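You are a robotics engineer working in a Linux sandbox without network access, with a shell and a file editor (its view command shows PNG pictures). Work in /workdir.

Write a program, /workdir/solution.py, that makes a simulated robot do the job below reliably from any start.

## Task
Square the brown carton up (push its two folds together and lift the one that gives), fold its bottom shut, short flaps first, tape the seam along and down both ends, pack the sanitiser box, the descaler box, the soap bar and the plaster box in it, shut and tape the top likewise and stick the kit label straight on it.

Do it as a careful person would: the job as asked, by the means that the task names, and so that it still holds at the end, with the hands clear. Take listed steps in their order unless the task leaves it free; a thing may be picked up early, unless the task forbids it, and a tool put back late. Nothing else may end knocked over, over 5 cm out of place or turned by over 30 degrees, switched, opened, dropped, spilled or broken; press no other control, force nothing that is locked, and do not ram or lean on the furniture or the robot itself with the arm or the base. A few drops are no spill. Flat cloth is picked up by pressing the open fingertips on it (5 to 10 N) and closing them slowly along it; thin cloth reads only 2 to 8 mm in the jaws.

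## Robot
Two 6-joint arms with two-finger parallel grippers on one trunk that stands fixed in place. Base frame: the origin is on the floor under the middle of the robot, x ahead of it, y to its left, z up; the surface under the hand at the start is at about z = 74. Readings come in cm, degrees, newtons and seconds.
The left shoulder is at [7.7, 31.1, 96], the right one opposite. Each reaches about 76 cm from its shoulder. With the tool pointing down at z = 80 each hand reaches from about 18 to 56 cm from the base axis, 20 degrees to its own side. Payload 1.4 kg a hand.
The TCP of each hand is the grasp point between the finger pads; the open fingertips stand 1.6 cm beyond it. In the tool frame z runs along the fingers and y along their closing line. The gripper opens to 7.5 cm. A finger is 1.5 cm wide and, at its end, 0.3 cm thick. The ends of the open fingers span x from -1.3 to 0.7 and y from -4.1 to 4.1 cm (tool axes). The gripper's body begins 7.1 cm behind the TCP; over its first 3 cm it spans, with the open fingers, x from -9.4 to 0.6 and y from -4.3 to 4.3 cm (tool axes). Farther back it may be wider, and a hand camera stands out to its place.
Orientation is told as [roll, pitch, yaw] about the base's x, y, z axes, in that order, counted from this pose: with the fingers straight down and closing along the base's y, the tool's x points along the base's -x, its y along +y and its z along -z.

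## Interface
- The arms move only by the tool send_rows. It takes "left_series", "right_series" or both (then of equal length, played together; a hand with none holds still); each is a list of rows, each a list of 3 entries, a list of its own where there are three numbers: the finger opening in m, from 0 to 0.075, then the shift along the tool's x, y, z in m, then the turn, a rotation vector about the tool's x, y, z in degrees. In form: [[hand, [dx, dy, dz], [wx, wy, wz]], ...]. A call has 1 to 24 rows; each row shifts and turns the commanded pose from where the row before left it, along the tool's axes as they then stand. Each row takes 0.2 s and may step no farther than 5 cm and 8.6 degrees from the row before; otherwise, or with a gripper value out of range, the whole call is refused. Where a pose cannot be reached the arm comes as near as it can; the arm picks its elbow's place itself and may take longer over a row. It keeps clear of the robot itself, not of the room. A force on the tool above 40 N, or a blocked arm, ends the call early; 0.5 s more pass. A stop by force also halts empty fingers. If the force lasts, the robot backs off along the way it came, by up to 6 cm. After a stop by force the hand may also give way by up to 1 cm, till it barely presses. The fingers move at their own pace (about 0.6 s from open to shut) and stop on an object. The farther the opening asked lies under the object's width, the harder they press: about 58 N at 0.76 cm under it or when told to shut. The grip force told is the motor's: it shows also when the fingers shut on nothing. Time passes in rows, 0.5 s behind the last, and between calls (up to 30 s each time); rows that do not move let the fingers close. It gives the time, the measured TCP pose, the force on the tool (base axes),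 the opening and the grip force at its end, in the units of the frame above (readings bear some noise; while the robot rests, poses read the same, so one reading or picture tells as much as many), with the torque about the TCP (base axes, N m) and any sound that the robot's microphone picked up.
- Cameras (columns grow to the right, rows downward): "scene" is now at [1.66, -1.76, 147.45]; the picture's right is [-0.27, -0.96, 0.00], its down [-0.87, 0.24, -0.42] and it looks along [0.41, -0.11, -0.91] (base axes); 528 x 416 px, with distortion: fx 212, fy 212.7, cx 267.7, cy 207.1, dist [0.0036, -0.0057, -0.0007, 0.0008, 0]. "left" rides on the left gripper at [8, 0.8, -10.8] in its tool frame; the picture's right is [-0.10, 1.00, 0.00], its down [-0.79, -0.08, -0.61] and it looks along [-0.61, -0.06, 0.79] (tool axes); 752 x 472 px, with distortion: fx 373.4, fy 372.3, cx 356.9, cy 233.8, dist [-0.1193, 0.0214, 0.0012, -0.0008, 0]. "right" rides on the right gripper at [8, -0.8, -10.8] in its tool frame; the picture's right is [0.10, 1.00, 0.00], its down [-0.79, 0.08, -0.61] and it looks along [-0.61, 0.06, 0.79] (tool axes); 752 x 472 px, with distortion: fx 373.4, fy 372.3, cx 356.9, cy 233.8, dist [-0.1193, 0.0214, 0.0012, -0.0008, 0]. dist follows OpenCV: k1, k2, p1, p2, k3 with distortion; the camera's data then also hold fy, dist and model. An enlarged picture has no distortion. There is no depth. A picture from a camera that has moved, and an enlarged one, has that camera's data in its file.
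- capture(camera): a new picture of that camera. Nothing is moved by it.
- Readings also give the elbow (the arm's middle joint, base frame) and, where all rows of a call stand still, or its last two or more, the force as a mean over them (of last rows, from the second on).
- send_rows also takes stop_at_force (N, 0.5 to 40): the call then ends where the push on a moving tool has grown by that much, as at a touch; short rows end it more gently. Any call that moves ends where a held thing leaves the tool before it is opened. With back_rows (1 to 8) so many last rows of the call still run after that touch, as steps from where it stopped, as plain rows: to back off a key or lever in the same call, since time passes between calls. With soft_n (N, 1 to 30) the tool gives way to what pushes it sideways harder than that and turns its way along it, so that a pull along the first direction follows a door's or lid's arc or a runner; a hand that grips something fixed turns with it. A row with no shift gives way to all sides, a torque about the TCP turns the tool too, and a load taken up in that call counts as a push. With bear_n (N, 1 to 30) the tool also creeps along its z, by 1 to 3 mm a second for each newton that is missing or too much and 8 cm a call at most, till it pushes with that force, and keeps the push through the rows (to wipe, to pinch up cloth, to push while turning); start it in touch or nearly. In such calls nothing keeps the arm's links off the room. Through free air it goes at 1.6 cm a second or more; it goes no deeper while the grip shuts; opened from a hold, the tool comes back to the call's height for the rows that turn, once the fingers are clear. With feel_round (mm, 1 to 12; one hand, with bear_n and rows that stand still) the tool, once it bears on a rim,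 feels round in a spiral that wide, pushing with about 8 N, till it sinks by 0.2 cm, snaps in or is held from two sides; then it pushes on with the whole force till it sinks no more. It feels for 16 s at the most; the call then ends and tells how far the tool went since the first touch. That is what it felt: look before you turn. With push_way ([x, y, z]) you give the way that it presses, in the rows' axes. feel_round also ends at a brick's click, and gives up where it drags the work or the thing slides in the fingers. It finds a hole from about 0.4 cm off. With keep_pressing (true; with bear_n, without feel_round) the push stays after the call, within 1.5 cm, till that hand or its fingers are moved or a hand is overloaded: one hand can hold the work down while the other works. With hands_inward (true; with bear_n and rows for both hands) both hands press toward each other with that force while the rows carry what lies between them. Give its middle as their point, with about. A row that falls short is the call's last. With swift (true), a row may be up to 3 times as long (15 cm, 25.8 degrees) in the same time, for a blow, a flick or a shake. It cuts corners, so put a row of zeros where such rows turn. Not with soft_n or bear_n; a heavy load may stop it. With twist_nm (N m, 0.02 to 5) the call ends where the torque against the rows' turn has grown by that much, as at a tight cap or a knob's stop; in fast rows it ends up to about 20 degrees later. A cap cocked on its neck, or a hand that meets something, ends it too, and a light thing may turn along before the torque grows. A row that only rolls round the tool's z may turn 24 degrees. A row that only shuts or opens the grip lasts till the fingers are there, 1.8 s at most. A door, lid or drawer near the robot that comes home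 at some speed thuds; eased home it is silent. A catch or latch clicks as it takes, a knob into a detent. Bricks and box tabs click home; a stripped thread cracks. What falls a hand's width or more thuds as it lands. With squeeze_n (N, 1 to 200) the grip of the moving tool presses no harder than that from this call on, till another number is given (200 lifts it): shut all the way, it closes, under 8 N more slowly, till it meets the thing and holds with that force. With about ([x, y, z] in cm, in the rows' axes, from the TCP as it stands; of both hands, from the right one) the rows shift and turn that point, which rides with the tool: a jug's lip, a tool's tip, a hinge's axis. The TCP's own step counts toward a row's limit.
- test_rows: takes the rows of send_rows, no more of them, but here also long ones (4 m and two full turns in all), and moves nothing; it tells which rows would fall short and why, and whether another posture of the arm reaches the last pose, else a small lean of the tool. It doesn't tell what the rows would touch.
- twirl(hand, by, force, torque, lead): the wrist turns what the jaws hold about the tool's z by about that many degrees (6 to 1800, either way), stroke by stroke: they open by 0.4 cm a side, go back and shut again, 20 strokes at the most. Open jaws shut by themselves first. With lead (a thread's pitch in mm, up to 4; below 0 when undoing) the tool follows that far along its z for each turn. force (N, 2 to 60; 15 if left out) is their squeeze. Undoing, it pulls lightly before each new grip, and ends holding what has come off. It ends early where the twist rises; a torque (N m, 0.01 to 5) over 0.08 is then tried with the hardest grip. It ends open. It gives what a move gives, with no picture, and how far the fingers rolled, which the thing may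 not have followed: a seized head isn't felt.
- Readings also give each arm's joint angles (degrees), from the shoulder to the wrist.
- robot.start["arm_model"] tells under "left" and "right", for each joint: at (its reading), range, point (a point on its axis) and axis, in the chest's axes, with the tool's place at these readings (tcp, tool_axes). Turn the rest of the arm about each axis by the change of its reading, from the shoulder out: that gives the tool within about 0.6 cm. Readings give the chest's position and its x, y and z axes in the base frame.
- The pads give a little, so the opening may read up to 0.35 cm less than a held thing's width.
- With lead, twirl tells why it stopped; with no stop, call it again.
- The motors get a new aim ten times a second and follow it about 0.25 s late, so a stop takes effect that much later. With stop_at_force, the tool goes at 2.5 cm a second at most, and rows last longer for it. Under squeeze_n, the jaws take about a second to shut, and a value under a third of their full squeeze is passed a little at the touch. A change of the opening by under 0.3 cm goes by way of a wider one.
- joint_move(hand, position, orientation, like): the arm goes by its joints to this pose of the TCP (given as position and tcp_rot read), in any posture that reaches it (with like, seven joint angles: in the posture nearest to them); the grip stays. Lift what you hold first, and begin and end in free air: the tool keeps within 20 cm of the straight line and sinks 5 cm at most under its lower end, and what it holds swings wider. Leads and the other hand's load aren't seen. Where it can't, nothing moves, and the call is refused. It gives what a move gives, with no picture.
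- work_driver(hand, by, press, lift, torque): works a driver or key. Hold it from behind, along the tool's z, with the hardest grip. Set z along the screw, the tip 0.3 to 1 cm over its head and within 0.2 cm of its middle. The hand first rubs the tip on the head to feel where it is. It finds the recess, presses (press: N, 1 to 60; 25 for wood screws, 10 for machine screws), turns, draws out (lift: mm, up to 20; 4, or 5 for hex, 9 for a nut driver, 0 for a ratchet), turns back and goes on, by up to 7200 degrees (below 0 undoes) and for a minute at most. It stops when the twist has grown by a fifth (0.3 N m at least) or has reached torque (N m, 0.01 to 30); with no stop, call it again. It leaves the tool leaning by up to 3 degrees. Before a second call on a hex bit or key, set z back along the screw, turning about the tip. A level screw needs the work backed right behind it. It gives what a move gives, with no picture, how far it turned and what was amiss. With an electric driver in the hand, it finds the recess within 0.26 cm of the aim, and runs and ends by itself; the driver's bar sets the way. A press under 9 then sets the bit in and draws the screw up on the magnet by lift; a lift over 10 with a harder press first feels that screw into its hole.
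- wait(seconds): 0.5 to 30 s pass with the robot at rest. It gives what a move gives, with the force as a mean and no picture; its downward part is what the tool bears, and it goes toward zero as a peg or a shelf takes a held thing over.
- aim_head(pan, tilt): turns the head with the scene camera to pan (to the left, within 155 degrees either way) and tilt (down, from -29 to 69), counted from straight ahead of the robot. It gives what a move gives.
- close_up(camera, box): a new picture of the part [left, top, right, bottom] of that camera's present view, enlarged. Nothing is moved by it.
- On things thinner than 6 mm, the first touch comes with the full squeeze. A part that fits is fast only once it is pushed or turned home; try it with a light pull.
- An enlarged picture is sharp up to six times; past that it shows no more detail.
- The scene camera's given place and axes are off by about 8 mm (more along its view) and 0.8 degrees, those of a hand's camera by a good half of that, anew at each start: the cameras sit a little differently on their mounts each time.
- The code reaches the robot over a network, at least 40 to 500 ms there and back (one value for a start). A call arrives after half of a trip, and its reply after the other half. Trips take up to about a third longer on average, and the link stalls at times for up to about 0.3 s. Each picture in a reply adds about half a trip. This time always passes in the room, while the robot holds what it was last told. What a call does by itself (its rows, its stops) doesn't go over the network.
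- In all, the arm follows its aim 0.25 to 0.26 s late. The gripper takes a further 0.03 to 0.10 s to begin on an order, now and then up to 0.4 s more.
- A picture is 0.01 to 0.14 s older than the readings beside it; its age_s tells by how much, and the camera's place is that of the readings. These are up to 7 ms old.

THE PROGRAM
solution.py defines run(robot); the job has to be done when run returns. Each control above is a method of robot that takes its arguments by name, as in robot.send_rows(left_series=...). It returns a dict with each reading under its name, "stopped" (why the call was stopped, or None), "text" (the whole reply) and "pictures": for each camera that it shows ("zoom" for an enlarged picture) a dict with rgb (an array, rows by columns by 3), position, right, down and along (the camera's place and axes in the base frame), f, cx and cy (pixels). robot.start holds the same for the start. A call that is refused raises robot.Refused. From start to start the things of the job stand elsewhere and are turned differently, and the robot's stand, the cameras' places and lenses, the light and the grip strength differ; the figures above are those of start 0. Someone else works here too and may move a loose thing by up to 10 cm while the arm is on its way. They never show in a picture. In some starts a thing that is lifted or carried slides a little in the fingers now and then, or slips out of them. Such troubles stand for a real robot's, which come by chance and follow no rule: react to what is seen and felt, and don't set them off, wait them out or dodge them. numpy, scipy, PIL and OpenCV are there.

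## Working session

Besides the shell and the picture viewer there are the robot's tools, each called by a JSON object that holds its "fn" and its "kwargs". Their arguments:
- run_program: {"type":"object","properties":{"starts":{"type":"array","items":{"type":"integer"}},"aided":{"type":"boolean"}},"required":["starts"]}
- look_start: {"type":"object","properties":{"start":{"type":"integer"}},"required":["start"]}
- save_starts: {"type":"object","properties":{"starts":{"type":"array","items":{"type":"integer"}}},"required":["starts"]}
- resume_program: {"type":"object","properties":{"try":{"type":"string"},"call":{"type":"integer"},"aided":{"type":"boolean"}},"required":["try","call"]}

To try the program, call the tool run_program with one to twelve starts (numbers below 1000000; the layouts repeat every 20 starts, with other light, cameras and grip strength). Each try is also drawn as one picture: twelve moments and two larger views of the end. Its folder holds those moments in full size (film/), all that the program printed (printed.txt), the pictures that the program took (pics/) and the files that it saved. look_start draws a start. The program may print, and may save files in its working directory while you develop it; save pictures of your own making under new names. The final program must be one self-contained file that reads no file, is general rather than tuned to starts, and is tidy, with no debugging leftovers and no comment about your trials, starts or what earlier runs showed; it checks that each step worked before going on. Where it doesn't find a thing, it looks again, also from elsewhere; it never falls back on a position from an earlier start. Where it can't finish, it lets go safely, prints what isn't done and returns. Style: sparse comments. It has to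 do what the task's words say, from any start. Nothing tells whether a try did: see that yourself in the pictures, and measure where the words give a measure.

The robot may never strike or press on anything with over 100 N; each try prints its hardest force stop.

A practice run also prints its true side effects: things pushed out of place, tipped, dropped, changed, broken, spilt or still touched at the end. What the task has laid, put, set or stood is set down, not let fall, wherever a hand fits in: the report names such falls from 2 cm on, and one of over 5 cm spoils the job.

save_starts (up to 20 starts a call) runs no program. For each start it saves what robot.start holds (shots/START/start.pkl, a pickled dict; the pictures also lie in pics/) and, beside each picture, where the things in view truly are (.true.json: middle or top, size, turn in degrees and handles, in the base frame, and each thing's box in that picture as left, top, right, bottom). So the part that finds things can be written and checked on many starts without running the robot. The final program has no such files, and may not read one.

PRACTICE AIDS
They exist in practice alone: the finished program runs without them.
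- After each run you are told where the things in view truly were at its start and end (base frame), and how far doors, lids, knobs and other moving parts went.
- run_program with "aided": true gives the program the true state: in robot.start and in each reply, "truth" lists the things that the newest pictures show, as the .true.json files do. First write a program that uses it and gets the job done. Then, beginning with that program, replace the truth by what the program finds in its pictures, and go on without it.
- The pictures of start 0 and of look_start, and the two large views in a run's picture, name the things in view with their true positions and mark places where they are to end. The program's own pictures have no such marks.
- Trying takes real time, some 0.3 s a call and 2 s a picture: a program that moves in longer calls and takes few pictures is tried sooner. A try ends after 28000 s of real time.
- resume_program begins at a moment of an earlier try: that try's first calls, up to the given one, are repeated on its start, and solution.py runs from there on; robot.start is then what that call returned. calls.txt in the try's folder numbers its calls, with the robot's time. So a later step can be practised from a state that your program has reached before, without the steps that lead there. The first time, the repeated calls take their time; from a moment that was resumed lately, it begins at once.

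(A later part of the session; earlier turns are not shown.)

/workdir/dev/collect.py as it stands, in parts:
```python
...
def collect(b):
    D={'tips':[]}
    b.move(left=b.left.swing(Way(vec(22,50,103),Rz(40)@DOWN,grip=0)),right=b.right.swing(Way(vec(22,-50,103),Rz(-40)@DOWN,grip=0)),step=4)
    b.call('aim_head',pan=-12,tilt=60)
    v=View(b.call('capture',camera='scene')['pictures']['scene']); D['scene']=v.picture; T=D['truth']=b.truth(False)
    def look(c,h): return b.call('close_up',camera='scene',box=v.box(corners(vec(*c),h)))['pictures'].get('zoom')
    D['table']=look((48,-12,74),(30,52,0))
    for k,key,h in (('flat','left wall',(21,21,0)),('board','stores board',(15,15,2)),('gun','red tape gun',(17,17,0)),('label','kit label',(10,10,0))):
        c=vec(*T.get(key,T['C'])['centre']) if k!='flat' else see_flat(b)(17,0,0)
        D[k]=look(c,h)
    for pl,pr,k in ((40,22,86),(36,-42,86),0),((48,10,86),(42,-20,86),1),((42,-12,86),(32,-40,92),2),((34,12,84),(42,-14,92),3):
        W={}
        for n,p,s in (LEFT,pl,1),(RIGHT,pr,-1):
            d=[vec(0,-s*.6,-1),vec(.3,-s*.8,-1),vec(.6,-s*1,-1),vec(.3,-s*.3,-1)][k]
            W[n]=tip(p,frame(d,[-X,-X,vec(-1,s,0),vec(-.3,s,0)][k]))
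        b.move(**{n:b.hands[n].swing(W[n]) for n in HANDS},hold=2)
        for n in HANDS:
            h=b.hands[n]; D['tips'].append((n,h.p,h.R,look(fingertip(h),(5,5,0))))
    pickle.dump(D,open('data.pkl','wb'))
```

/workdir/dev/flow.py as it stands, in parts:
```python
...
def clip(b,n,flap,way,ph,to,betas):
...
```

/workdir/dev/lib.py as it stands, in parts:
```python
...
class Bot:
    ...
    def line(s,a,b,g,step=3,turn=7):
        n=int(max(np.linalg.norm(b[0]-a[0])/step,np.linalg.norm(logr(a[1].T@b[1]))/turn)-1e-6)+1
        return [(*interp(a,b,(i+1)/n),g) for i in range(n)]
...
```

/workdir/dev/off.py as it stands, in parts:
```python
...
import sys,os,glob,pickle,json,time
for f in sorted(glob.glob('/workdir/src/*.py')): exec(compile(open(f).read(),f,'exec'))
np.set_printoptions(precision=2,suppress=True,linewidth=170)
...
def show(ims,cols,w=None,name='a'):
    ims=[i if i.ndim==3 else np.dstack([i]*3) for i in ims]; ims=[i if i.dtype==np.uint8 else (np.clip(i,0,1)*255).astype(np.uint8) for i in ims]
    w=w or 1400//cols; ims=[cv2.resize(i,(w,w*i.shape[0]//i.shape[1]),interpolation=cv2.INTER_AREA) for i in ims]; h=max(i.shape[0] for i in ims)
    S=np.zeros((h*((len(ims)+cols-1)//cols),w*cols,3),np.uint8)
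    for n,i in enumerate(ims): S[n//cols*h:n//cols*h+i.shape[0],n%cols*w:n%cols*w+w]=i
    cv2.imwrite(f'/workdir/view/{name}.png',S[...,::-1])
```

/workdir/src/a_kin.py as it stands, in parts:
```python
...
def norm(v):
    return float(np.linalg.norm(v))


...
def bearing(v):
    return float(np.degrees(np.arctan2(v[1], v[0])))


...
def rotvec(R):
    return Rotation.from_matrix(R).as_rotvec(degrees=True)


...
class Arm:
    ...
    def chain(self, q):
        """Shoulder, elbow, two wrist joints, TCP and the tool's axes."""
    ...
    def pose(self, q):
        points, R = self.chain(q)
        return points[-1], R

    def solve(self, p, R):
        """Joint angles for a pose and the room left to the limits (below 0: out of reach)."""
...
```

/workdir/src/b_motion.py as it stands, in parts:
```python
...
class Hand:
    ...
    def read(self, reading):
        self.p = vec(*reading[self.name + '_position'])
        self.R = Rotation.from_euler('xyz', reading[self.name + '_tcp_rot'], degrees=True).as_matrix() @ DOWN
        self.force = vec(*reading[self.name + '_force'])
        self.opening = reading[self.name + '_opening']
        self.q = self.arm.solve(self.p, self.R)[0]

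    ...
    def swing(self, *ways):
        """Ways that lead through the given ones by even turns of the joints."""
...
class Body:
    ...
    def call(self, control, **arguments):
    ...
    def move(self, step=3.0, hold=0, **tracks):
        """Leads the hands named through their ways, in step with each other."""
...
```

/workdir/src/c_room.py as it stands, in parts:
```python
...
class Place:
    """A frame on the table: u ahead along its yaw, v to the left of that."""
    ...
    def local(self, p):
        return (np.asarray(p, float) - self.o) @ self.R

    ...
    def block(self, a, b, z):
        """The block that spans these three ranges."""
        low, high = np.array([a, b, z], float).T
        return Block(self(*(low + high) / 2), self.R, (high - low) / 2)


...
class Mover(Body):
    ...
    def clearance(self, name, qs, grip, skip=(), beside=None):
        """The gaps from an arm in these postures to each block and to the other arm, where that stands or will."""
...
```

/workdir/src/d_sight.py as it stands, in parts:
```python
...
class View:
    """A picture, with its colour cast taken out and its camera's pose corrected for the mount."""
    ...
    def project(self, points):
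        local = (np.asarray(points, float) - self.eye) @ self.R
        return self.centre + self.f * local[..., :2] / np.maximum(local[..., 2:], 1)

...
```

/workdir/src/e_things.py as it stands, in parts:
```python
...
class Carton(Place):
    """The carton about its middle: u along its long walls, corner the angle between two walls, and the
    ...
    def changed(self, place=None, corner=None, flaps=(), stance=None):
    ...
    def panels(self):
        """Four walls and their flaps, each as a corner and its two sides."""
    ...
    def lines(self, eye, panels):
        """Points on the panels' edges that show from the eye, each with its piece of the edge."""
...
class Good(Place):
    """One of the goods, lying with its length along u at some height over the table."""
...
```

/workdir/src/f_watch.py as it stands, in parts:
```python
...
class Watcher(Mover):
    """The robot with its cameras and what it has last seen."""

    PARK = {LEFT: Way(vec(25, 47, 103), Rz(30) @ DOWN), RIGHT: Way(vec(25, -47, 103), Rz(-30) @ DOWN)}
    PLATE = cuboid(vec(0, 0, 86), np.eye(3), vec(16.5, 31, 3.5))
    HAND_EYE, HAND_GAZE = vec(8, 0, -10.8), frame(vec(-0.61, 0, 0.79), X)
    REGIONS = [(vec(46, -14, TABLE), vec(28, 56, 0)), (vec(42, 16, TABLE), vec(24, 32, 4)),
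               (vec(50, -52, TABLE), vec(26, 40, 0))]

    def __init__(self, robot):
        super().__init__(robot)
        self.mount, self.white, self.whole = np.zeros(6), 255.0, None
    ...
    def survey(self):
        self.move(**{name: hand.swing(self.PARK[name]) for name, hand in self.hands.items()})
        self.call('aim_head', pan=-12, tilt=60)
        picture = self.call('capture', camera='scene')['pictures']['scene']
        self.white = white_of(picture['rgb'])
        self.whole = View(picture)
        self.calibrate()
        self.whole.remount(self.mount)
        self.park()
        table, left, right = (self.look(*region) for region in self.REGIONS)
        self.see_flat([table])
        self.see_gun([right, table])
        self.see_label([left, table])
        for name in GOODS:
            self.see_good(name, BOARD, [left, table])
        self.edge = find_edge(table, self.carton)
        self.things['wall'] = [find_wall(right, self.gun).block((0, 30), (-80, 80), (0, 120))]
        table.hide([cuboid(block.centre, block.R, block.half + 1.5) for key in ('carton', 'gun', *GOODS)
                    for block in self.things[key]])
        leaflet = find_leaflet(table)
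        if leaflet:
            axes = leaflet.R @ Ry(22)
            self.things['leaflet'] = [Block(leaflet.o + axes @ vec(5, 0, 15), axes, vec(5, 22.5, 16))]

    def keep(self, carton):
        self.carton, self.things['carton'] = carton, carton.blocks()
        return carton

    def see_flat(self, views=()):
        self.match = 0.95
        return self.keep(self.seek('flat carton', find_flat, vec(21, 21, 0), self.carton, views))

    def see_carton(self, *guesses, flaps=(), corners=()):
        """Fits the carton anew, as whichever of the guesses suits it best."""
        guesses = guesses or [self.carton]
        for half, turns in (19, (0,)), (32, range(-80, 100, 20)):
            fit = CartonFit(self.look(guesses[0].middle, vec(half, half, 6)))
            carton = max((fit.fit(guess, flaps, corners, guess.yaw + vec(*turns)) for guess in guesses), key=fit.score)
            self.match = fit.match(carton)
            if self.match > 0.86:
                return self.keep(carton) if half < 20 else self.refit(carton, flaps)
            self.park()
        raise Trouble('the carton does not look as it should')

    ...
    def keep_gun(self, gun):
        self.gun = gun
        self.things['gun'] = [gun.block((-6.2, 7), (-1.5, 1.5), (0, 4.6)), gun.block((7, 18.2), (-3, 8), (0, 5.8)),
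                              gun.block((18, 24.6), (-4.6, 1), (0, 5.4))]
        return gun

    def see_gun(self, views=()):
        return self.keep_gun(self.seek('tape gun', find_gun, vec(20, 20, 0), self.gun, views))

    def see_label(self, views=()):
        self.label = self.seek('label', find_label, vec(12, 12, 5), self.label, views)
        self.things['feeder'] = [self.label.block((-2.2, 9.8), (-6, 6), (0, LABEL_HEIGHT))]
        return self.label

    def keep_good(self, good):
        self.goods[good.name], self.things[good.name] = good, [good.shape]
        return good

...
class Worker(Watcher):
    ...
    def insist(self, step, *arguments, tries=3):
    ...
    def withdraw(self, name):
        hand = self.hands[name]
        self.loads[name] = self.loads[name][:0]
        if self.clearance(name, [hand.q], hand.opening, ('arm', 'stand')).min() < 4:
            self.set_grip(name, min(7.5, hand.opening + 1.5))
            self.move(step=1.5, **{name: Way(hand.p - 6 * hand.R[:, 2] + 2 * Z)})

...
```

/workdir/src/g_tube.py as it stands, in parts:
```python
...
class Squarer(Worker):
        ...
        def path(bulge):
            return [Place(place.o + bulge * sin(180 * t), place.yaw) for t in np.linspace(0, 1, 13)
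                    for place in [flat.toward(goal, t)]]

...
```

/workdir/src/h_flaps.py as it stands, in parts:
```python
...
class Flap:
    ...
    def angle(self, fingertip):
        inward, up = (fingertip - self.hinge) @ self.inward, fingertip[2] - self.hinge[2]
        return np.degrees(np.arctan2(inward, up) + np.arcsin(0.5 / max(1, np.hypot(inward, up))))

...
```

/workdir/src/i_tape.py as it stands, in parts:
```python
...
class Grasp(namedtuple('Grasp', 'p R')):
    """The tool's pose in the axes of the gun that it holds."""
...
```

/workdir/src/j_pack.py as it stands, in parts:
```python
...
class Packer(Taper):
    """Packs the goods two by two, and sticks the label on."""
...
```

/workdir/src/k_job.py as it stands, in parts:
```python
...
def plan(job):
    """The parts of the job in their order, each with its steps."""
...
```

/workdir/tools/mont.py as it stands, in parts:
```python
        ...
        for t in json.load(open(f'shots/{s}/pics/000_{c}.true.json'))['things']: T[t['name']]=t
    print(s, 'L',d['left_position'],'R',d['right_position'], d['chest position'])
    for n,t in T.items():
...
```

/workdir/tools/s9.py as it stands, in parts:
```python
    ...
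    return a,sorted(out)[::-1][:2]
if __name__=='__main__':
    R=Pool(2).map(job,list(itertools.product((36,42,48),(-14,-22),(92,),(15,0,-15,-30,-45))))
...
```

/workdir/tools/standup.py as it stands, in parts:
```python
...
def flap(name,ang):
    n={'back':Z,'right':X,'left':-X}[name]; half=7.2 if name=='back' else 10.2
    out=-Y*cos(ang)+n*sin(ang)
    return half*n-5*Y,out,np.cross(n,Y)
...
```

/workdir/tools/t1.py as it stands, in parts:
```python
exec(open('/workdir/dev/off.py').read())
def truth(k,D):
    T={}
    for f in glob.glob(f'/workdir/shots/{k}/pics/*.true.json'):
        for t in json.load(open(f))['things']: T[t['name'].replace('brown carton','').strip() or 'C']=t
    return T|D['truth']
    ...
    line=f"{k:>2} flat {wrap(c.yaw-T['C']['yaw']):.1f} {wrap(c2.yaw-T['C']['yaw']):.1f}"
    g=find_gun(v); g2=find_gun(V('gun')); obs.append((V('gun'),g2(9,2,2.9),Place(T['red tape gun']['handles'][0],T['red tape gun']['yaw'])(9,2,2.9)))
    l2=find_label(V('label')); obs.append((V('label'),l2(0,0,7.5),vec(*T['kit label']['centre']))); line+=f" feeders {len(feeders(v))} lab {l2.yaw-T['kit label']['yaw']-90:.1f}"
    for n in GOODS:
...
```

```bash
cd /workdir; cp dev/dbg.py dev/dbg_old.py; cat > dev/dbg.py <<'EOF'
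# development only: runs src/*.py with logging, step marks and resume
import json, glob, pickle, os, sys, types, copy, time, traceback, numpy as np, cv2
np.set_printoptions(precision=1,suppress=True,linewidth=220)
def load(src='/workdir/src'):
    S=types.ModuleType('sol'); sys.modules['sol']=S
    for f in sorted(glob.glob(src+'/*.py')): exec(compile(open(f).read(),f,'exec'),S.__dict__)
    return S
def names(truth): return {t['name'].replace('brown carton','').strip() or 'C':t for t in truth or []}
def carton_error(S,c,T):
    "mean offset of the true hinges in the carton's place, yaw error, true corner, true flaps by side"
    pan=c.panels(); n=len(pan)//4; H=[pan[n*k+1][0]+pan[n*k+1][1]/2 for k in range(4)]; d=[]; F=[None]*4; dy=[]
    for k,t in T.items():
        if 'flap' not in k: continue
        p=np.array(t['pivot'])
        if (p-c.middle)@c.axes[:,2]<0: continue
        long='front' in k or 'back' in k
        s=min((1,3) if long else (0,2),key=lambda s:S.norm(p-H[s])); d.append(c.R.T@(p-H[s])); F[s]=round(t['now'])
        if long: dy.append(S.wrap(S.bearing(t['axis'])-c.yaw,180))
    lw=T.get('left wall',{}).get('now'); bw=T.get('back wall',{}).get('now'); lw=lw if lw is not None else None if bw is None else 180-bw
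    return (np.mean(d,0) if d else np.full(3,np.nan)),(np.mean(dy) if dy else np.nan),lw,F
def run(robot,last=99,verbose=(),hook=None):
    S=load(); log=open('log.txt','w'); looks=open('looks.pkl','wb'); G=types.SimpleNamespace(n=0,step='',T={},clock=0,k=0,i=0)
    def P(*a): print(*a,file=log,flush=True)
    S.print=lambda *a:(P('!!',*a),print(*a)); S.P=P; S.G=G
    def wrap(cls,name):
        def deco(f):
            old=getattr(cls,name); new=lambda s,*a,**k:f(old,s,*a,**k); new.__name__=name; setattr(cls,name,new)
        return deco
    @wrap(S.Body,'call')
    def _(old,s,c,**k):
        r=old(s,c,**k); G.n+=1; G.clock=r.get('clock',G.clock)
        if r.get('truth') is not None: G.T=names(r['truth'])
        for l in r.get('text','').split('\n'):
            if l.startswith('heard'): P('   ',G.n,l[:80])
        return r
    @wrap(S.Body,'play')
    def _(old,s,plans,**o):
        try: return old(s,plans,**o)
        finally:
            if G.step in verbose or s.reply.get('stopped'):
                for n,pl in plans.items():
                    h=s.hands[n]; w=pl[-1][0]; c=s.carton.local if s.carton else (lambda p:p)
                    P('  ',G.n,n[0].upper(),c(w.p),'err',c(h.p)-c(w.p),S.rotvec(h.R@w.R.T).round(),'F',h.force.round(),'o',h.opening,
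                      *([' '.join(''.join(w[0] for w in k.split())+'=%.0f'%t['now'] for k,t in G.T.items() if 'now' in t and abs(t['now'])>4),carton_error(S,s.carton,G.T)[0]] if n==list(plans)[0] and s.carton else []))
    @wrap(S.Watcher,'look')
    def _(old,s,c,h):
        v=old(s,c,h); p=dict(v.picture); p['rgb']=cv2.imencode('.png',p['rgb'])[1]; G.k+=1
        pickle.dump(dict(k=G.k,n=G.n,i=G.i,step=G.step,by=sys._getframe(2).f_code.co_name,pic=p,mount=s.mount,white=s.white,clear=np.packbits(v.clear>0),T=G.T,carton=s.carton,
                         hands={n:(h.p,h.R,h.opening) for n,h in s.hands.items()}),looks); looks.flush()
        return v
    def tell(s,c,tag):
        d,dy,lw,F=carton_error(S,c,G.T)
        P(f'   {tag}#{G.k} {c.stance[:3]}',c.values.round().astype(int),f'm={s.match:.2f}',*(['err',d,round(dy,1) if dy==dy else '',lw,F] if G.T else []))
    for name,tag in ('see_flat','flat'),('see_carton','see'),('refit','refit'):
        @wrap(S.Watcher,name)
        def _(old,s,*a,tag=tag,**k):
            c=old(s,*a,**k); tell(s,c,tag); return c
    @wrap(S.Watcher,'seek')
    def _(old,s,what,*a,**k):
        f=old(s,what,*a,**k); key={'tape gun':'red tape gun','label':'kit label'}.get(what,what); t=G.T.get(key)
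        if what!='flat carton': P(f'   {what}#{G.k}',f.o[:2],round(f.yaw),*(['err',(np.array(t.get('handles',[t['centre']])[0])-f.o)[:2],round(S.wrap(t['yaw']+90*(what=='label')-f.yaw,180))] if t else []))
        return f
    @wrap(S.Folder,'press')
    def _(old,s,name,flap,*a,**k):
        try: return old(s,name,flap,*a,**k)
        finally: h=s.hands[name]; P('   press',name[0],round(flap.angle(h.fingertip)),'r',round(S.norm(h.fingertip-flap.hinge),1),'f',round(S.norm(h.goal.force),1),*carton_error(S,s.carton,G.T))
    if hook: hook(S,G,P,wrap)
    job=S.Packer(robot); first=0; r=robot.start; states={}
    if r['clock']>0:
        found=[(f,st) for f in sorted(glob.glob('/workdir/runs/*/states.pkl'),key=os.path.getmtime,reverse=True)[:40] for key,st in pickle.load(open(f,'rb')).items()
               if abs(key[0]-r['clock'])<20 and (np.allclose(key[1],r['left_position']+r['right_position'],atol=.06) if 'left_position' in r else True)]
        f,(first,G.n,d)=min(found,key=lambda x:abs(x[1][2]['clock']-r['clock'])); job.__dict__.update(d); P('resumed',f,first)
    steps=[s for _,part in S.plan(job) for s in part]
    for G.i,step in list(enumerate(steps))[first:last+1]:
        G.step=step[0].__name__; P('==',G.i,G.step,*step[1:],'call',G.n,'t',round(G.clock)); t0=time.time()
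        try: job.insist(*step)
        except S.Trouble as t: P('GAVE UP',t); return
        except Exception: P(traceback.format_exc()); return
        job.call('wait',seconds=.5)
        d={k:v for k,v in job.__dict__.items() if k not in('robot','reply','rescue')}; d['clock']=G.clock
        w=d['whole']=copy.copy(d['whole']); w.__dict__={k:v for k,v in w.__dict__.items() if k in('size','f','centre','eye','R')}
        states[(G.clock,tuple(job.left.p)+tuple(job.right.p))]=pickle.loads(pickle.dumps((G.i+1,G.n,d))); pickle.dump(states,open('states.pkl','wb'))
    P('== end call',G.n,'t',round(G.clock))
def read_looks(S,run):
    f=open(glob.glob(f'/workdir/runs/{run}*/looks.pkl')[0],'rb'); out=[]
    while True:
        try: L=pickle.load(f)
        except EOFError: return out
        out.append(L)
def view_of(S,L):
    p=dict(L['pic']); p['rgb']=cv2.imdecode(p['rgb'],1); v=S.View(p,L['mount'],L['white'])
    v.clear=np.unpackbits(L['clear'])[:v.light.size].reshape(v.light.shape).astype(np.float32); return v
EOF
cat > tools/go.sh <<'EOF'
#!/bin/bash
# go.sh last "verbose steps": write the dev runner as solution.py
cat > /workdir/solution.py <<E
import sys
sys.path.insert(0,'/workdir/dev')
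import dbg
def run(robot): dbg.run(robot,${1:-99},'$2'.split(),__import__('hook').hook)
E
EOF
echo "def hook(S,G,P,wrap): pass" > dev/hook.py
cat > tools/dry.py <<'EOF'
# dry.py starts... : runs the whole plan with ideal arms and true places; prints tight spots
import sys,pickle,os,json,glob,time,traceback,numpy as np
sys.path.insert(0,'/workdir/dev'); import dbg
S=dbg.load(); globals().update({k:v for k,v in S.__dict__.items() if not k.startswith('__')})
EDGE={3:32}; LAST=int(os.environ.get('LAST',99)); FIRST=int(os.environ.get('FIRST',0))
class Robot:
    Refused=RuntimeError
    def __init__(s,st): s.start=st
    def send_rows(s,left_series=None,right_series=None,**k):
        for g,d,w in (left_series or [])+(right_series or []): assert norm(d)<=.05 and norm(w)<=8.6 and 0<=g<=.075,(g,d,w)
        return dict(text='',stopped=None)
    def __getattr__(s,n): return lambda **k:dict(text='')
points=Grasp.points
class Dry(Packer):
    def survey(s):
        T=s.T; s.move(**{n:h.swing(s.PARK[n]) for n,h in s.hands.items()})
        y=T['C']['yaw']; s.keep(Carton(LYING,(*(vec(*T['C']['centre'])+7.17*Rz(y)@X)[:2],y,3.5,0,0,0,0)))
        g=T['red tape gun']; s.keep_gun(Place(g['handles'][0],g['yaw'])); l=T['kit label']; s.label=Place(l['centre'],l['yaw']+90); s.see_label()
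        for n in GOODS: s.keep_good(Good(n,T[n]['centre'],T[n]['yaw'],BOARD))
        s.edge=Place((EDGE.get(s.k,22),0),0); s.things['wall']=[Place((60,s.gun.o[1]-27),-90).block((0,30),(-80,80),(0,120))]
    def seek(s,what,find,half,last=None,views=()): return last
    def see_carton(s,*guesses,flaps=(),corners=()):
        c=s.carton
        if s.stepname=='crack': c=c.changed(flaps={PORT:-25})
        return s.keep(c)
    def refit(s,c,flaps=()): return s.keep(c)
    def confirm(s,*a): pass
    def confirm_carton(s): pass
    def sight_gun(s,grasp,*a): return grasp
    def packed(s,n): return n not in s.things
    def take_good(s,n,good,*g): s.width=good.size[1]; super().take_good(n,good,*g)
    def take_gun(s,*a): s.width=2.17; super().take_gun(*a)
    def travel(s,n,way,skip=(),**o):
        s.skip=skip; super().travel(n,way,skip,**o); s.skip=None
    def play(s,plans,**o):
        super().play(plans,**o); s.rows+=len(next(iter(plans.values())))
        for n,pl in plans.items():
            h=s.hands[n]; w=pl[-1][0]; h.p,h.R=w.p,w.R; h.q=h.arm.solve(w.p,w.R)[0]; h.opening=max(w.grip,s.width if w.grip==0 and (len(s.loads[n]) or sys._getframe(3).f_code.co_name.startswith('take') or h.opening>1 and sys._getframe(2).f_code.co_name.startswith(('take','go'))) else 0)
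            if sys._getframe(2).f_code.co_name=='roll' and s.carton.local(points(TAPING,h,GUN_ROLLER))[0]<-11.5: h.p=h.p-Z
            qs,rooms=zip(*[h.arm.solve(e[0].p,e[0].R) for e in pl]); by=[f.name for f in traceback.extract_stack() if '/src/' in f.filename and f.name not in('move','go','play','insist','set_grip','both','roll')][-2:]
            def note(what,v): key=(s.stepname,'/'.join(b for b in by if b!=s.stepname),n[0],what); s.notes[key]=min(v,s.notes.get(key,99))
            if min(rooms)<2: note('room',min(rooms))
            keys=[k for k,b in s.things.items() for _ in b]+['arm']; g=s.clearance(n,qs,max(w.grip,h.opening))
            for k,v in zip(keys,g):
                trav=s.skip is not None and k not in s.skip
                if k=='stand' and v<0 or k=='arm' and v<-2.5 and len(plans)==1 or k not in('stand','arm') and v<(.5 if trav else -9 if k in('carton','table') or by[-1].startswith(('take','put','stick')) and k not in('wall','leaflet') else .3): note(k,v)
def one(k):
    st=pickle.load(open(f'/workdir/shots/{k}/start.pkl','rb')); T={}
    for f in glob.glob(f'/workdir/shots/{k}/pics/*.true.json'): T|=dbg.names(json.load(open(f))['things'])
    for f in glob.glob(f'/workdir/runs/094_start{k}/data.pkl'): T|=pickle.load(open(f,'rb'))['truth']
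    for f in glob.glob(f'/workdir/dev/truth{k}.pkl'): T|=pickle.load(open(f,'rb'))
    miss=[n for n in ['C','red tape gun','kit label',*GOODS] if n not in T]
    if miss:
        T2=dbg.names(json.load(open('/workdir/shots/2/pics/000_scene.true.json'))['things']); T2['red tape gun']=dict(handles=[[38,-55,77]],yaw=0)
        if 'C' in miss: return print(k,'missing',miss)
        T=T2|T
    s=Dry(Robot(st)); s.T,s.k,s.notes,s.skip,s.width,s.rows=T,k,{},None,0,0; t0=time.time(); slides=[]
    sl=s.slide; s.slide=lambda g:(slides.append((g.o[:2].round().tolist(),g.yaw)),sl(g))
    for i,step in enumerate([x for _,p in plan(s) for x in p][:LAST+1]):
        s.stepname=step[0].__name__
        if i==FIRST: s.notes={}
        try: step[0](*step[1:])
        except Trouble as t: print(k,'TROUBLE',i,s.stepname,t,[f.name for f in traceback.extract_tb(t.__traceback__)][1:-2]); break
    print(k,'spot',s.spot.o[:2],round(s.spot.yaw),'slides',len(slides),slides[:1],'rows',s.rows,f'{time.time()-t0:.0f}s',*(['guessed',miss] if miss else []))
    if s.notes: print('    ','; '.join(f"{' '.join(filter(None,key))} {v:.1f}" for key,v in s.notes.items()))
for k in sys.argv[1:]: one(int(k))
EOF
python tools/dry.py 2
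```

```text
2 spot [ 43. -18.] -25 slides 0 [] rows 4401 40s guessed ['red tape gun']
     survey l room 0.8; survey r room 0.8; crack travel l room -0.1; crack l room 0.3; crack park/travel l room 0.8; crack park/travel r room 0.8; square l stand -1.9; square park/travel l room 0.8; square park/travel l stand -0.4; square park/travel r room 0.8; stand park/travel l room 0.8; start_near_flap holding/travel r room 1.5; start_near_flap park/travel l room 0.8; start_near_flap park/travel r room 0.8; shut_short_flaps park/travel r room 0.8; shut_short_flaps park/travel l room 0.8; bend_long_flap park/travel l room 0.8; bend_long_flap park/travel r room 0.8; tape park/travel r room 0.8; tape park/travel l room 0.8; turn_over park/travel l room 0.8; turn_over park/travel r room 0.8; splay holding/travel r room 1.5; splay fold/travel l room 1.4; splay park/travel l room 0.8; splay park/travel r room 0.8; pack park/travel l room 0.8; pack park/travel r room 0.8; start_near_flap fold/travel l stand -2.9; start_near_flap fold/travel l carton -0.1; start_near_flap fold l stand -2.4; stick_label travel r room 1.7; stick_label park/travel l room 0.8; stick_label park/travel r room 0.8; return_gun park/travel r room 0.8
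```

```bash
cd /workdir; python - <<'EOF'
import sys; sys.path.insert(0,'dev'); import dbg; S=dbg.load(); globals().update(S.__dict__)
a=Arm(RIGHT)
for p,R in [((25,-47,103),Rz(-30)@DOWN),((25,-47,102),Rz(-30)@Ry(-15)@DOWN),((25,-47,103),Rz(-35)@Ry(-20)@DOWN),((25,-47,100),Rz(-30)@Ry(-10)@DOWN)]:
    q,r=a.solve(vec(*p),R); print(q,r,a.chain(q)[0][1])
EOF
```

```text
[-40.1   6.7  86.   87.2  90.  -10.1] 0.763989015529404 [  9.9 -33.3 122.2]
[-41.8  -7.1 101.3  71.1  87.  -11.4] 16.92775381005542 [  5.1 -29.2 122.2]
[-42.2 -11.4 103.2  68.3  87.5  -6.8] 19.659182092183727 [  3.6 -27.9 121.9]
[-41.2  -3.1 102.2  71.2  88.1 -11. ] 16.84219340087307 [  6.4 -30.4 122.4]
```

```bash
cd /workdir; python - <<'EOF'
s=open('src/f_watch.py').read()
s=s.replace("PARK = {LEFT: Way(vec(25, 47, 103), Rz(30) @ DOWN), RIGHT: Way(vec(25, -47, 103), Rz(-30) @ DOWN)}","PARK = {name: Way(vec(26, 47 * side, 102), Rz(30 * side) @ Ry(-15) @ DOWN) for name, side in ((LEFT, 1), (RIGHT, -1))}")
open('src/f_watch.py','w').write(s)
EOF
tools/go.sh 99 ""
```

```text
(no output)
```

{"fn": "run_program", "kwargs": {"starts": [2], "aided": true}}

```text
start 2: the program ran to its end; ended at 208 s after 97 calls; force stops 0; side effects: none; picture: runs/095_start2/film.png
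truly, at the start (base frame, cm): brown carton middle [46.9, -7.4, 74.2], turned -81.0 degrees; sanitiser box middle [36.3, 16.4, 76.6], turned 75.0 degrees; brown carton inside top [42.5, -8.2, 81.3], turned -81.0 degrees; descaler box middle [38.9, 28.1, 76.3], turned 80.0 degrees; soap bar middle [44.5, 14.5, 76.1], turned 75.0 degrees; plaster box middle [47.1, 26.3, 76.2], turned 80.0 degrees; kit label middle [57.5, 16.2, 81.5], turned -77.0 degrees; brown carton left bottom flap middle [38.2, -5.8, 74.8], turned to 0.0 degrees (shut 90.0, open 0.0); brown carton front bottom flap middle [38.4, -8.9, 74.2], turned to 0.0 degrees (shut 90.0, open 0.0); brown carton left wall middle [46.4, -4.5, 74.8], turned to 2.0 degrees (shut 90.0, open 0.0); brown carton back bottom flap middle [40.7, -22.7, 75.1], turned to 0.0 degrees (shut 90.0, open 0.0); brown carton back wall middle [49.2, -21.2, 75.1], turned to 178.0 degrees (shut 90.0, open 0.0); brown carton left top flap middle [54.5, -3.1, 74.8], turned to 0.0 degrees (shut 90.0, open 0.0); stores board middle [41.7, 21.3, 74.4], turned 77.0 degrees; brown carton front top flap middle [55.4, -6.0, 74.2], turned to 0.0 degrees (shut 90.0, open 0.0); brown carton back top flap middle [57.7, -19.8, 75.1], turned to 0.0 degrees (shut 90.0, open 0.0)
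truly, at the end (base frame, cm): brown carton middle [36.9, -14.8, 86.1], turned -53.0 degrees; sanitiser box middle [36.3, 16.4, 76.6], turned 75.0 degrees; brown carton inside top [42.6, -10.4, 90.6], turned -53.0 degrees; descaler box middle [38.9, 28.1, 76.3], turned 80.0 degrees; soap bar middle [44.5, 14.5, 76.1], turned 75.0 degrees; plaster box middle [47.1, 26.3, 76.2], turned 80.0 degrees; kit label middle [57.5, 16.2, 81.5], turned -77.0 degrees; red tape gun middle [47.4, -44.4, 76.9], turned 8.0 degrees; brown carton front bottom flap middle [36.9, -14.8, 94.8], turned to 0.3 degrees (shut 90.0, open 0.0); brown carton right bottom flap middle [49.1, -18.9, 94.4], turned to -0.1 degrees (shut 90.0, open 0.0); brown carton right wall middle [49.1, -18.9, 86.1], turned to 86.2 degrees (shut 90.0, open 0.0); stores board middle [41.7, 21.3, 74.4], turned 77.0 degrees; brown carton front top flap middle [37.0, -14.7, 77.5], turned to 0.7 degrees (shut 90.0, open 0.0); brown carton right top flap middle [49.0, -18.9, 77.9], turned to 0.1 degrees (shut 90.0, open 0.0)
truly, parts that move: brown carton left bottom flap turns from 90 (shut) to 0 (open) degrees: 0 at the start, 0 to 0 on the way, 0 at the end; brown carton front bottom flap turns from 90 (shut) to 0 (open) degrees: 0 at the start, -0.1 to 0.3 on the way, 0.3 at the end; brown carton left wall turns from 90 (shut) to 0 (open) degrees: 2 at the start, 2 to 135 on the way, 86.2 at the end; brown carton back bottom flap turns from 90 (shut) to 0 (open) degrees: 0 at the start, -44 to 0 on the way, -21.7 at the end; brown carton back wall turns from 90 (shut) to 0 (open) degrees: 178 at the start, 45 to 178 on the way, 93.8 at the end; brown carton left top flap turns from 90 (shut) to 0 (open) degrees: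 0 at the start, 0 to 0 on the way, 0 at the end; brown carton front top flap turns from 90 (shut) to 0 (open) degrees: 0 at the start, 0 to 0.7 on the way, 0.7 at the end; brown carton back top flap turns from 90 (shut) to 0 (open) degrees: 0 at the start, -0.7 to 0 on the way, -0.7 at the end
start near flap, try 1: the left hand cannot reach [53.  1. 90.]
start near flap, try 2: the left hand cannot reach [53.  1. 90.]
start near flap, try 3: the left hand cannot reach [53.  1. 90.]
```

```bash
cd /workdir; cat runs/095_start2/log.txt; cat > tools/looks.py <<'EOF'
# looks.py run cols k... : sheet of saved looks with the hidden parts tinted and the true/kept carton drawn
import sys; sys.path.insert(0,'/workdir/dev'); import dbg; S=dbg.load(); globals().update({k:v for k,v in S.__dict__.items() if not k.startswith('__')})
def show(ims,cols,w=None,name='a'):
    ims=[i if i.ndim==3 else np.dstack([i]*3) for i in ims]; ims=[i if i.dtype==np.uint8 else (np.clip(i,0,1)*255).astype(np.uint8) for i in ims]
    w=w or min(528,1400//cols); ims=[cv2.resize(i,(w,w*i.shape[0]//i.shape[1]),interpolation=cv2.INTER_AREA) for i in ims]; h=max(i.shape[0] for i in ims)
    A=np.zeros((h*((len(ims)+cols-1)//cols),w*cols,3),np.uint8)
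    for n,i in enumerate(ims): A[n//cols*h:n//cols*h+i.shape[0],n%cols*w:n%cols*w+w]=i
    cv2.imwrite(f'/workdir/view/{name}.png',A[...,::-1])
def draw(v,c=None,tag='',col=(255,255,0)):
    im=(np.clip(v.rgb*1.2,0,1)*255).astype(np.uint8); im[...,2][v.clear==0]//=2
    if c:
        p,w=c.lines(v.eye,c.panels())
        for a,b in zip(v.project(p-w/4),v.project(p+w/4)): cv2.line(im,a.round().astype(int).tolist(),b.round().astype(int).tolist(),col,1)
    cv2.putText(im,tag,(5,24),0,.8,(255,0,0),2); return im
if __name__=='__main__':
    Ls=dbg.read_looks(S,sys.argv[1]); ims=[]
    for k in sys.argv[3:]:
        bare=k.endswith('b'); k=int(k.rstrip('b')); k=k if k>0 else len(Ls)+1+k
        ims.append(draw(dbg.view_of(S,Ls[k-1]),None if bare else Ls[min(k,len(Ls)-1)]['carton'],f"{k} {Ls[k-1]['by']}"))
    show(ims,int(sys.argv[2]))
EOF
```

```text
== 0 survey call 0 t 0
   flat#10 lyi [ 48 -14 -81   4   0   0   0   0] m=0.95 err [-0.2  0.1 -0.1] 0.1 2.0 [None, 0, None, None]
   tape gun#11 [ 38.7 -47.3] 7 err [-0.4 -0.1] 1
   label#12 [57.5 16.1] 13 err [-0.   0.1] 0
   sanitiser box#13 [36.3 16.4] 75 err [0. 0.] 0
   descaler box#14 [38.9 28.1] 80 err [-0. -0.] 0
   soap bar#15 [44.4 14.5] 75 err [ 0.1 -0. ] 0
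   plaster box#16 [47.1 26.3] 80 err [-0.  0.] 0
== 1 choose_spot call 25 t 32
== 2 crack call 26 t 34
   flat#17 lyi [ 48 -14 -81   4   0   0   0   0] m=0.95 err [-0.2  0.1 -0.1] 0.1 2.0 [None, 0, None, None]
   see#19 lyi [ 48 -15 -81   4   0 -21   0   0] m=0.97 err [-0.3  0.2 -0.2] 0.8 2.0 [None, -21, 0, None]
== 3 square call 45 t 84
   see#20 lyi [ 48 -15 -81   4   0 -20   0   0] m=0.97 err [-0.3  0.2 -0.2] 0.8 2.0 [None, -21, 0, None]
   see#22 lyi [ 47  -8 -81  91   0 -21   0   0] m=0.96 err [ 0.1  0.  -0.1] 0.4 None [None, -21, 0, None]
== 4 stand call 66 t 145
   see#23 lyi [ 47  -8 -81  91   0 -21   0   0] m=0.96 err [ 0.1  0.  -0.1] 0.4 None [None, -21, 0, None]
   see#25 inv [ 43 -11 -53  85   0 -21   0   0] m=0.94 err [ 0.1 -0.1 -0.1] -0.6 None [None, None, 0, 0]
== 5 start_near_flap call 84 t 191
   see#26 inv [ 43 -11 -53  85  -1 -21   0   0] m=0.94 err [ 0.1 -0.  -0.1] -0.4 None [None, None, 0, 0]
!! start near flap, try 1: the left hand cannot reach [53.  1. 90.]
   see#27 inv [ 43 -11 -53  85   0 -21   0   0] m=0.94 err [ 0.1 -0.  -0.1] -0.5 None [None, None, 0, 0]
!! start near flap, try 2: the left hand cannot reach [53.  1. 90.]
   see#28 inv [ 43 -11 -53  85   0 -21   0   0] m=0.94 err [ 0.1 -0.  -0.1] -0.6 None [None, None, 0, 0]
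!! start near flap, try 3: the left hand cannot reach [53.  1. 90.]
GAVE UP 'start near flap' failed 3 times
```

```bash
cd /workdir; ls runs/095_start2/film; sed -n 66,85p runs/095_start2/calls.txt | tr '\n' ';'; python tools/sheet.py a 4 350 runs/095_start2/film/{08,09,10,11}*.png 2>&1 | tail -1; cat tools/sheet.py
```

```text
00_0s.png
01_6s.png
02_28s.png
03_43s.png
04_63s.png
05_78s.png
06_97s.png
07_111s.png
08_139s.png
09_165s.png
10_195s.png
11_208s.png
66 144.8 s wait;67 144.8 s close_up;68 155.8 s send_rows;69 158.8 s send_rows;70 158.9 s close_up;71 161.0 s send_rows;72 162.0 s send_rows;73 163.0 s send_rows;74 164.5 s send_rows;75 170.0 s send_rows;76 172.8 s send_rows;77 173.7 s send_rows;78 174.7 s send_rows;79 176.5 s send_rows;80 178.9 s send_rows;81 180.3 s send_rows;82 185.0 s send_rows;83 185.1 s close_up;84 190.9 s wait;85 190.9 s close_up;import cv2,glob,numpy as np,sys,os
# sheet.py out cols width files...
out,cols,w=sys.argv[1],int(sys.argv[2]),int(sys.argv[3]); I=[]
for f in sys.argv[4:]:
    im=cv2.imread(f); k=w/im.shape[1]; im=cv2.resize(im,None,fx=k,fy=k,interpolation=cv2.INTER_AREA if k<1 else cv2.INTER_CUBIC)
    cv2.putText(im,os.path.basename(f)[:-4],(4,16),0,.55,(0,255,255),1,cv2.LINE_AA); I.append(im)
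h=max(i.shape[0] for i in I); S=np.zeros((h*((len(I)+cols-1)//cols),w*cols,3),np.uint8)
for n,i in enumerate(I): S[n//cols*h:n//cols*h+i.shape[0],n%cols*w:n%cols*w+i.shape[1]]=i[:,:w]
cv2.imwrite('/workdir/view/'+out+'.png',S)
```

View /workdir/view/a.png

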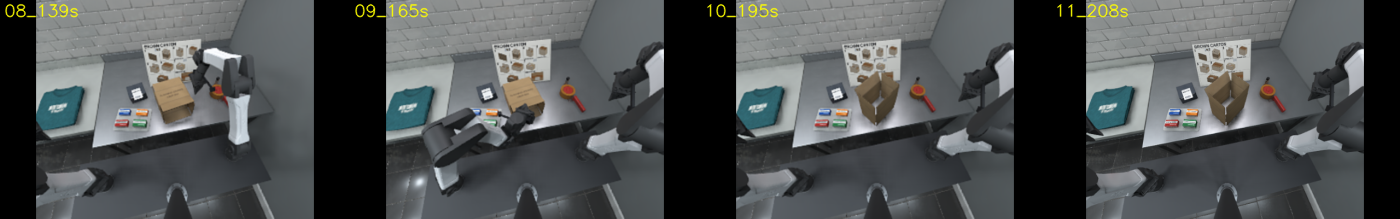

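```bash
cd /workdir; python - <<'EOF'
s=open('dev/dbg.py').read()
s=s.replace("carton_error(S,s.carton,G.T)[0]] if n==list","true_pose(S,G.T)] if n==list")
s=s.replace("def run(robot,","""def true_pose(S,T):
    import dbg_old
    try: c,R=dbg_old.pose(T); return f'C{c} {S.wrap(S.bearing(R[:,0]),180):.0f} up{R[:,1].round(1)}'
    except Exception: return ''
def run(robot,""")
s=s.replace("c=s.carton.local if s.carton else (lambda p:p)","c=s.carton.local if s.carton and s.carton.stance!='lying' else (lambda p:p)")
open('dev/dbg.py','w').write(s)
EOF
tools/go.sh 4 "stand"
```

```text
(no output)
```

{"fn": "resume_program", "kwargs": {"try": "095_start2", "call": 66, "aided": true}}

```text
start 2: the program crashed; ended at 145 s after 0 calls; force stops 0; side effects: none; picture: runs/096_start2/film.png
truly, at the start (base frame, cm): brown carton middle [46.9, -7.4, 74.2], turned -81.0 degrees; sanitiser box middle [36.3, 16.4, 76.6], turned 75.0 degrees; brown carton inside top [42.5, -8.2, 81.3], turned -81.0 degrees; descaler box middle [38.9, 28.1, 76.3], turned 80.0 degrees; soap bar middle [44.5, 14.5, 76.1], turned 75.0 degrees; plaster box middle [47.1, 26.3, 76.2], turned 80.0 degrees; kit label middle [57.5, 16.2, 81.5], turned -77.0 degrees; brown carton left bottom flap middle [38.2, -5.8, 74.8], turned to 0.0 degrees (shut 90.0, open 0.0); brown carton front bottom flap middle [38.4, -8.9, 74.2], turned to 0.0 degrees (shut 90.0, open 0.0); brown carton left wall middle [46.4, -4.5, 74.8], turned to 2.0 degrees (shut 90.0, open 0.0); brown carton back bottom flap middle [40.7, -22.7, 75.1], turned to 0.0 degrees (shut 90.0, open 0.0); brown carton back wall middle [49.2, -21.2, 75.1], turned to 178.0 degrees (shut 90.0, open 0.0); brown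 carton left top flap middle [54.5, -3.1, 74.8], turned to 0.0 degrees (shut 90.0, open 0.0); stores board middle [41.7, 21.3, 74.4], turned 77.0 degrees; brown carton front top flap middle [55.4, -6.0, 74.2], turned to 0.0 degrees (shut 90.0, open 0.0); brown carton back top flap middle [57.7, -19.8, 75.1], turned to 0.0 degrees (shut 90.0, open 0.0)
truly, at the end (base frame, cm): brown carton middle [47.0, -7.5, 74.2], turned -80.0 degrees; sanitiser box middle [36.3, 16.4, 76.6], turned 75.0 degrees; brown carton inside top [42.6, -8.3, 81.4], turned -80.0 degrees; descaler box middle [38.9, 28.1, 76.3], turned 80.0 degrees; soap bar middle [44.5, 14.5, 76.1], turned 75.0 degrees; plaster box middle [47.1, 26.3, 76.2], turned 80.0 degrees; kit label middle [57.5, 16.2, 81.5], turned -77.0 degrees; red tape gun middle [47.4, -44.4, 76.9], turned 8.0 degrees; brown carton right bottom flap middle [40.6, -19.0, 81.3], turned to -0.7 degrees (shut 90.0, open 0.0); stores board middle [41.7, 21.3, 74.4], turned 77.0 degrees; brown carton back bottom flap middle [38.8, -9.0, 89.9], turned to -22.6 degrees (shut 90.0, open 0.0); brown carton right wall middle [48.7, -17.6, 81.4], turned to 89.6 degrees (shut 90.0, open 0.0)
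truly, parts that move: brown carton left bottom flap turns from 90 (shut) to 0 (open) degrees: 0 at the start, 0 to 0 on the way, 0 at the end; brown carton front bottom flap turns from 90 (shut) to 0 (open) degrees: 0 at the start, -0.1 to 0 on the way, -0 at the end; brown carton left wall turns from 90 (shut) to 0 (open) degrees: 2 at the start, 2 to 135 on the way, 89.6 at the end; brown carton back bottom flap turns from 90 (shut) to 0 (open) degrees: 0 at the start, -46.8 to 0 on the way, -22.6 at the end; brown carton back wall turns from 90 (shut) to 0 (open) degrees: 178 at the start, 45 to 178 on the way, 90.4 at the end; brown carton left top flap turns from 90 (shut) to 0 (open) degrees: 0 at the start, 0 to 0 on the way, 0 at the end; brown carton front top flap turns from 90 (shut) to 0 (open) degrees: 0 at the start, 0 to 0.2 on the way, 0.2 at the end; brown carton back top flap turns from 90 (shut) to 0 (open) degrees: 0 at the start, 0 to 0 on the way, 0 at the end
Traceback (most recent call last):
  File "solution.py", line 4, in run
    def run(robot): dbg.run(robot,4,'stand'.split(),__import__('hook').hook)
                    ~~~~~~~^^^^^^^^^^^^^^^^^^^^^^^^^^^^^^^^^^^^^^^^^^^^^^^^^
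  File "/workdir/dev/dbg.py", line 75, in run
    if abs(key[0]-r['clock'])<20 and (np.allclose(key[1],r['left_position']+r['right_position'],atol=.06) if 'left_position' in r else True)]
                                      ~~~~~~~~~~~^^^^^^^^^^^^^^^^^^^^^^^^^^^^^^^^^^^^^^^^^^^^^^^^^^^^^^^^
ValueError: operands could not be broadcast together with shapes (3,) (6,)
```

```bash
cd /workdir; cat $(ls -d runs/* | tail -1)/log.txt
```

```text
(no output)
```

```bash
cd /workdir; rm runs/0[0-8]*/states.pkl runs/09[0-4]*/states.pkl 2>/dev/null; sed -i 's/atol=.06/atol=.6/' dev/dbg.py; cat > tools/log.sh <<'EOF'
#!/bin/bash
# log.sh [n]: logs of the last n runs
for d in $(ls -dtr /workdir/runs/* | tail -${1:-1}); do echo "## $(basename $d)"; grep -v -e "${X:-^$}" $d/log.txt | sed 's/  */ /g;s/\[ /[/g;s/ \]/]/g;s/None/-/g'; done
EOF
chmod +x tools/log.sh
```

```text
(no output)
```

{"fn": "resume_program", "kwargs": {"try": "095_start2", "call": 66, "aided": true}}

```text
start 2: the program ran to its end; ended at 190 s after 18 calls; force stops 0; side effects: none; picture: runs/097_start2/film.png
truly, at the start (base frame, cm): brown carton middle [46.9, -7.4, 74.2], turned -81.0 degrees; sanitiser box middle [36.3, 16.4, 76.6], turned 75.0 degrees; brown carton inside top [42.5, -8.2, 81.3], turned -81.0 degrees; descaler box middle [38.9, 28.1, 76.3], turned 80.0 degrees; soap bar middle [44.5, 14.5, 76.1], turned 75.0 degrees; plaster box middle [47.1, 26.3, 76.2], turned 80.0 degrees; kit label middle [57.5, 16.2, 81.5], turned -77.0 degrees; brown carton left bottom flap middle [38.2, -5.8, 74.8], turned to 0.0 degrees (shut 90.0, open 0.0); brown carton front bottom flap middle [38.4, -8.9, 74.2], turned to 0.0 degrees (shut 90.0, open 0.0); brown carton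 left wall middle [46.4, -4.5, 74.8], turned to 2.0 degrees (shut 90.0, open 0.0); brown carton back bottom flap middle [40.7, -22.7, 75.1], turned to 0.0 degrees (shut 90.0, open 0.0); brown carton back wall middle [49.2, -21.2, 75.1], turned to 178.0 degrees (shut 90.0, open 0.0); brown carton left top flap middle [54.5, -3.1, 74.8], turned to 0.0 degrees (shut 90.0, open 0.0); stores board middle [41.7, 21.3, 74.4], turned 77.0 degrees; brown carton front top flap middle [55.4, -6.0, 74.2], turned to 0.0 degrees (shut 90.0, open 0.0); brown carton back top flap middle [57.7, -19.8, 75.1], turned to 0.0 degrees (shut 90.0, open 0.0)
truly, at the end (base frame, cm): brown carton middle [43.4, -9.7, 86.1], turned -32.0 degrees; sanitiser box middle [36.3, 16.4, 76.6], turned 75.0 degrees; brown carton inside top [47.3, -3.7, 90.6], turned -32.0 degrees; descaler box middle [38.9, 28.1, 76.3], turned 80.0 degrees; soap bar middle [44.5, 14.5, 76.1], turned 75.0 degrees; plaster box middle [47.1, 26.3, 76.2], turned 80.0 degrees; kit label middle [57.5, 16.2, 81.5], turned -77.0 degrees; red tape gun middle [47.4, -44.4, 76.9], turned 8.0 degrees; stores board middle [41.7, 21.3, 74.4], turned 77.0 degrees; brown carton front bottom flap middle [43.4, -9.7, 94.8], turned to 0.4 degrees (shut 90.0, open 0.0)
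truly, parts that move: brown carton left bottom flap turns from 90 (shut) to 0 (open) degrees: 0 at the start, 0 to 0 on the way, 0 at the end; brown carton front bottom flap turns from 90 (shut) to 0 (open) degrees: 0 at the start, 0 to 0.5 on the way, 0.4 at the end; brown carton left wall turns from 90 (shut) to 0 (open) degrees: 2 at the start, 2 to 89.6 on the way, 86.7 at the end; brown carton back bottom flap turns from 90 (shut) to 0 (open) degrees: 0 at the start, -24.7 to 0 on the way, -23.8 at the end; brown carton back wall turns from 90 (shut) to 0 (open) degrees: 178 at the start, 90.4 to 178 on the way, 93.3 at the end; brown carton left top flap turns from 90 (shut) to 0 (open) degrees: 0 at the start, 0 to 0 on the way, 0 at the end; brown carton front top flap turns from 90 (shut) to 0 (open) degrees: 0 at the start, 0 to 0 on the way, 0 at the end; brown carton back top flap turns from 90 (shut) to 0 (open) degrees: 0 at the start, -0.5 to 0 on the way, -0.5 at the end
/workdir/dev/dbg_old.py:75: UserWarning: Optimal rotation is not uniquely or poorly defined for the given sets of vectors.
  R=Rotation.align_vectors(w-w.mean(0),a-a.mean(0))[0].as_matrix()
```

```bash
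cd /workdir; tools/log.sh
```

```text
## 097_start2
resumed /workdir/runs/095_start2/states.pkl 4
== 4 stand call 66 t 0
 see#1 lyi [47 -8 -80 90 0 -24 0 0] m=0.95 err [0.1 0. -0.2] 0.1 - [-, -23, -1, -]
 69 L [33.94 -2.44 91.67] err [0.12 -0.1 0.04] [0. -0. 0.] F [-1. 1. 2.] o 4.02 bbf=-23 bw=90 lw=90 rw=90 C[47. -7.57 81.36] -80 up[1. 0.2 0.]
 71 L [37.52 -7.1 90.48] err [-0.17 -0.19 -0.25] [0. -0. -0.] F [-1. 2. 0.] o 4.02 bbf=-23 bw=90 lw=90 rw=90 C[47. -7.57 81.36] -80 up[1. 0.2 0.]
 72 L [37.52 -7.1 90.48] err [-0.06 -0.03 -0.62] [1. 0. -0.] F [-1. -1. -0.] o 4.02 bbf=-23 bw=90 lw=90 rw=90 C[47. -7.57 81.36] -80 up[1. 0.2 0.]
 73 L [37.52 -7.1 90.48] err [0.06 0.07 -0.64] [1. 1. -0.] F [-1. 0. 0.] o 4.02 bbf=-23 bw=90 lw=90 rw=90 C[47. -7.57 81.36] -80 up[1. 0.2 0.]
 74 L [37.52 -7.1 90.48] err [0.31 -0.15 0.19] [-0. -1. -0.] F [-1. -0. 0.] o 0.27 bbf=-23 bw=92 lw=88 rw=88 C[46.94 -7.79 81.55] -80 up[1. 0.2 -0.]
 76 L [44.92 -8.97 97.47] err [-0.28 0.27 -1.16] [2. 2. -0.] F [1. -2. -1.] o 0.25 bbf=-24 bw=92 lw=88 rw=88 C[42.37 -17.79 86.74] -24 up[-0. 0. -1.]
 77 L [44.92 -8.97 97.47] err [-0.2 0.15 -0.69] [1. 1. -0.] F [1. -1. -2.] o 0.25 bbf=-24 bw=92 lw=88 rw=88 C[42.56 -18.09 87.35] -24 up[0. 0. -1.]
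 78 L [44.92 -8.97 97.47] err [-0.09 0.08 0.02] [-0. 0. 0.] F [0. -2. -1.] o 0.25 bbf=-24 bw=92 lw=88 rw=88 C[42.78 -18.3 88.16] -24 up[0. -0. -1.]
 79 L [44.92 -8.97 95.07] err [-0.06 -0.12 0.32] [-1. 0. 0.] F [-0. 0. 3.] o 0.25 bbf=-25 bw=93 lw=87 rw=87 C[42.81 -18.48 86.31] -24 up[0. -0. -1.]
 80 L [44.92 -8.97 95.07] err [-0.12 -0.18 0.39] [-1. 0. -0.] F [-1. -0. -0.] o 2.95 bbf=-24 bw=93 lw=87 rw=87 C[42.89 -18.52 86.13] -24 up[0. -0. -1.]
 81 L [41.41 -6.25 97.76] err [0.12 0.1 -0.07] [-0. 0. 0.] F [4. -1. -1.] o 2.95 bbf=-24 bw=93 lw=87 rw=87 C[42.89 -18.52 86.13] -24 up[0. -0. -1.]
 82 L [-42.68 51.89 28.] err [0.08 -0.04 0.14] [1. -0. 0.] F [-0. -1. -1.] o 2.95 C[43.4 -2.53 86.12] 0 up[0. 0. -1.]
 see#3 inv [48 -4 -33 84 0 -24 0 0] m=0.96 err [0.19 0.02 -0.05] -0.1 - [-, -, -, 0]
== end call 84 t 190
```

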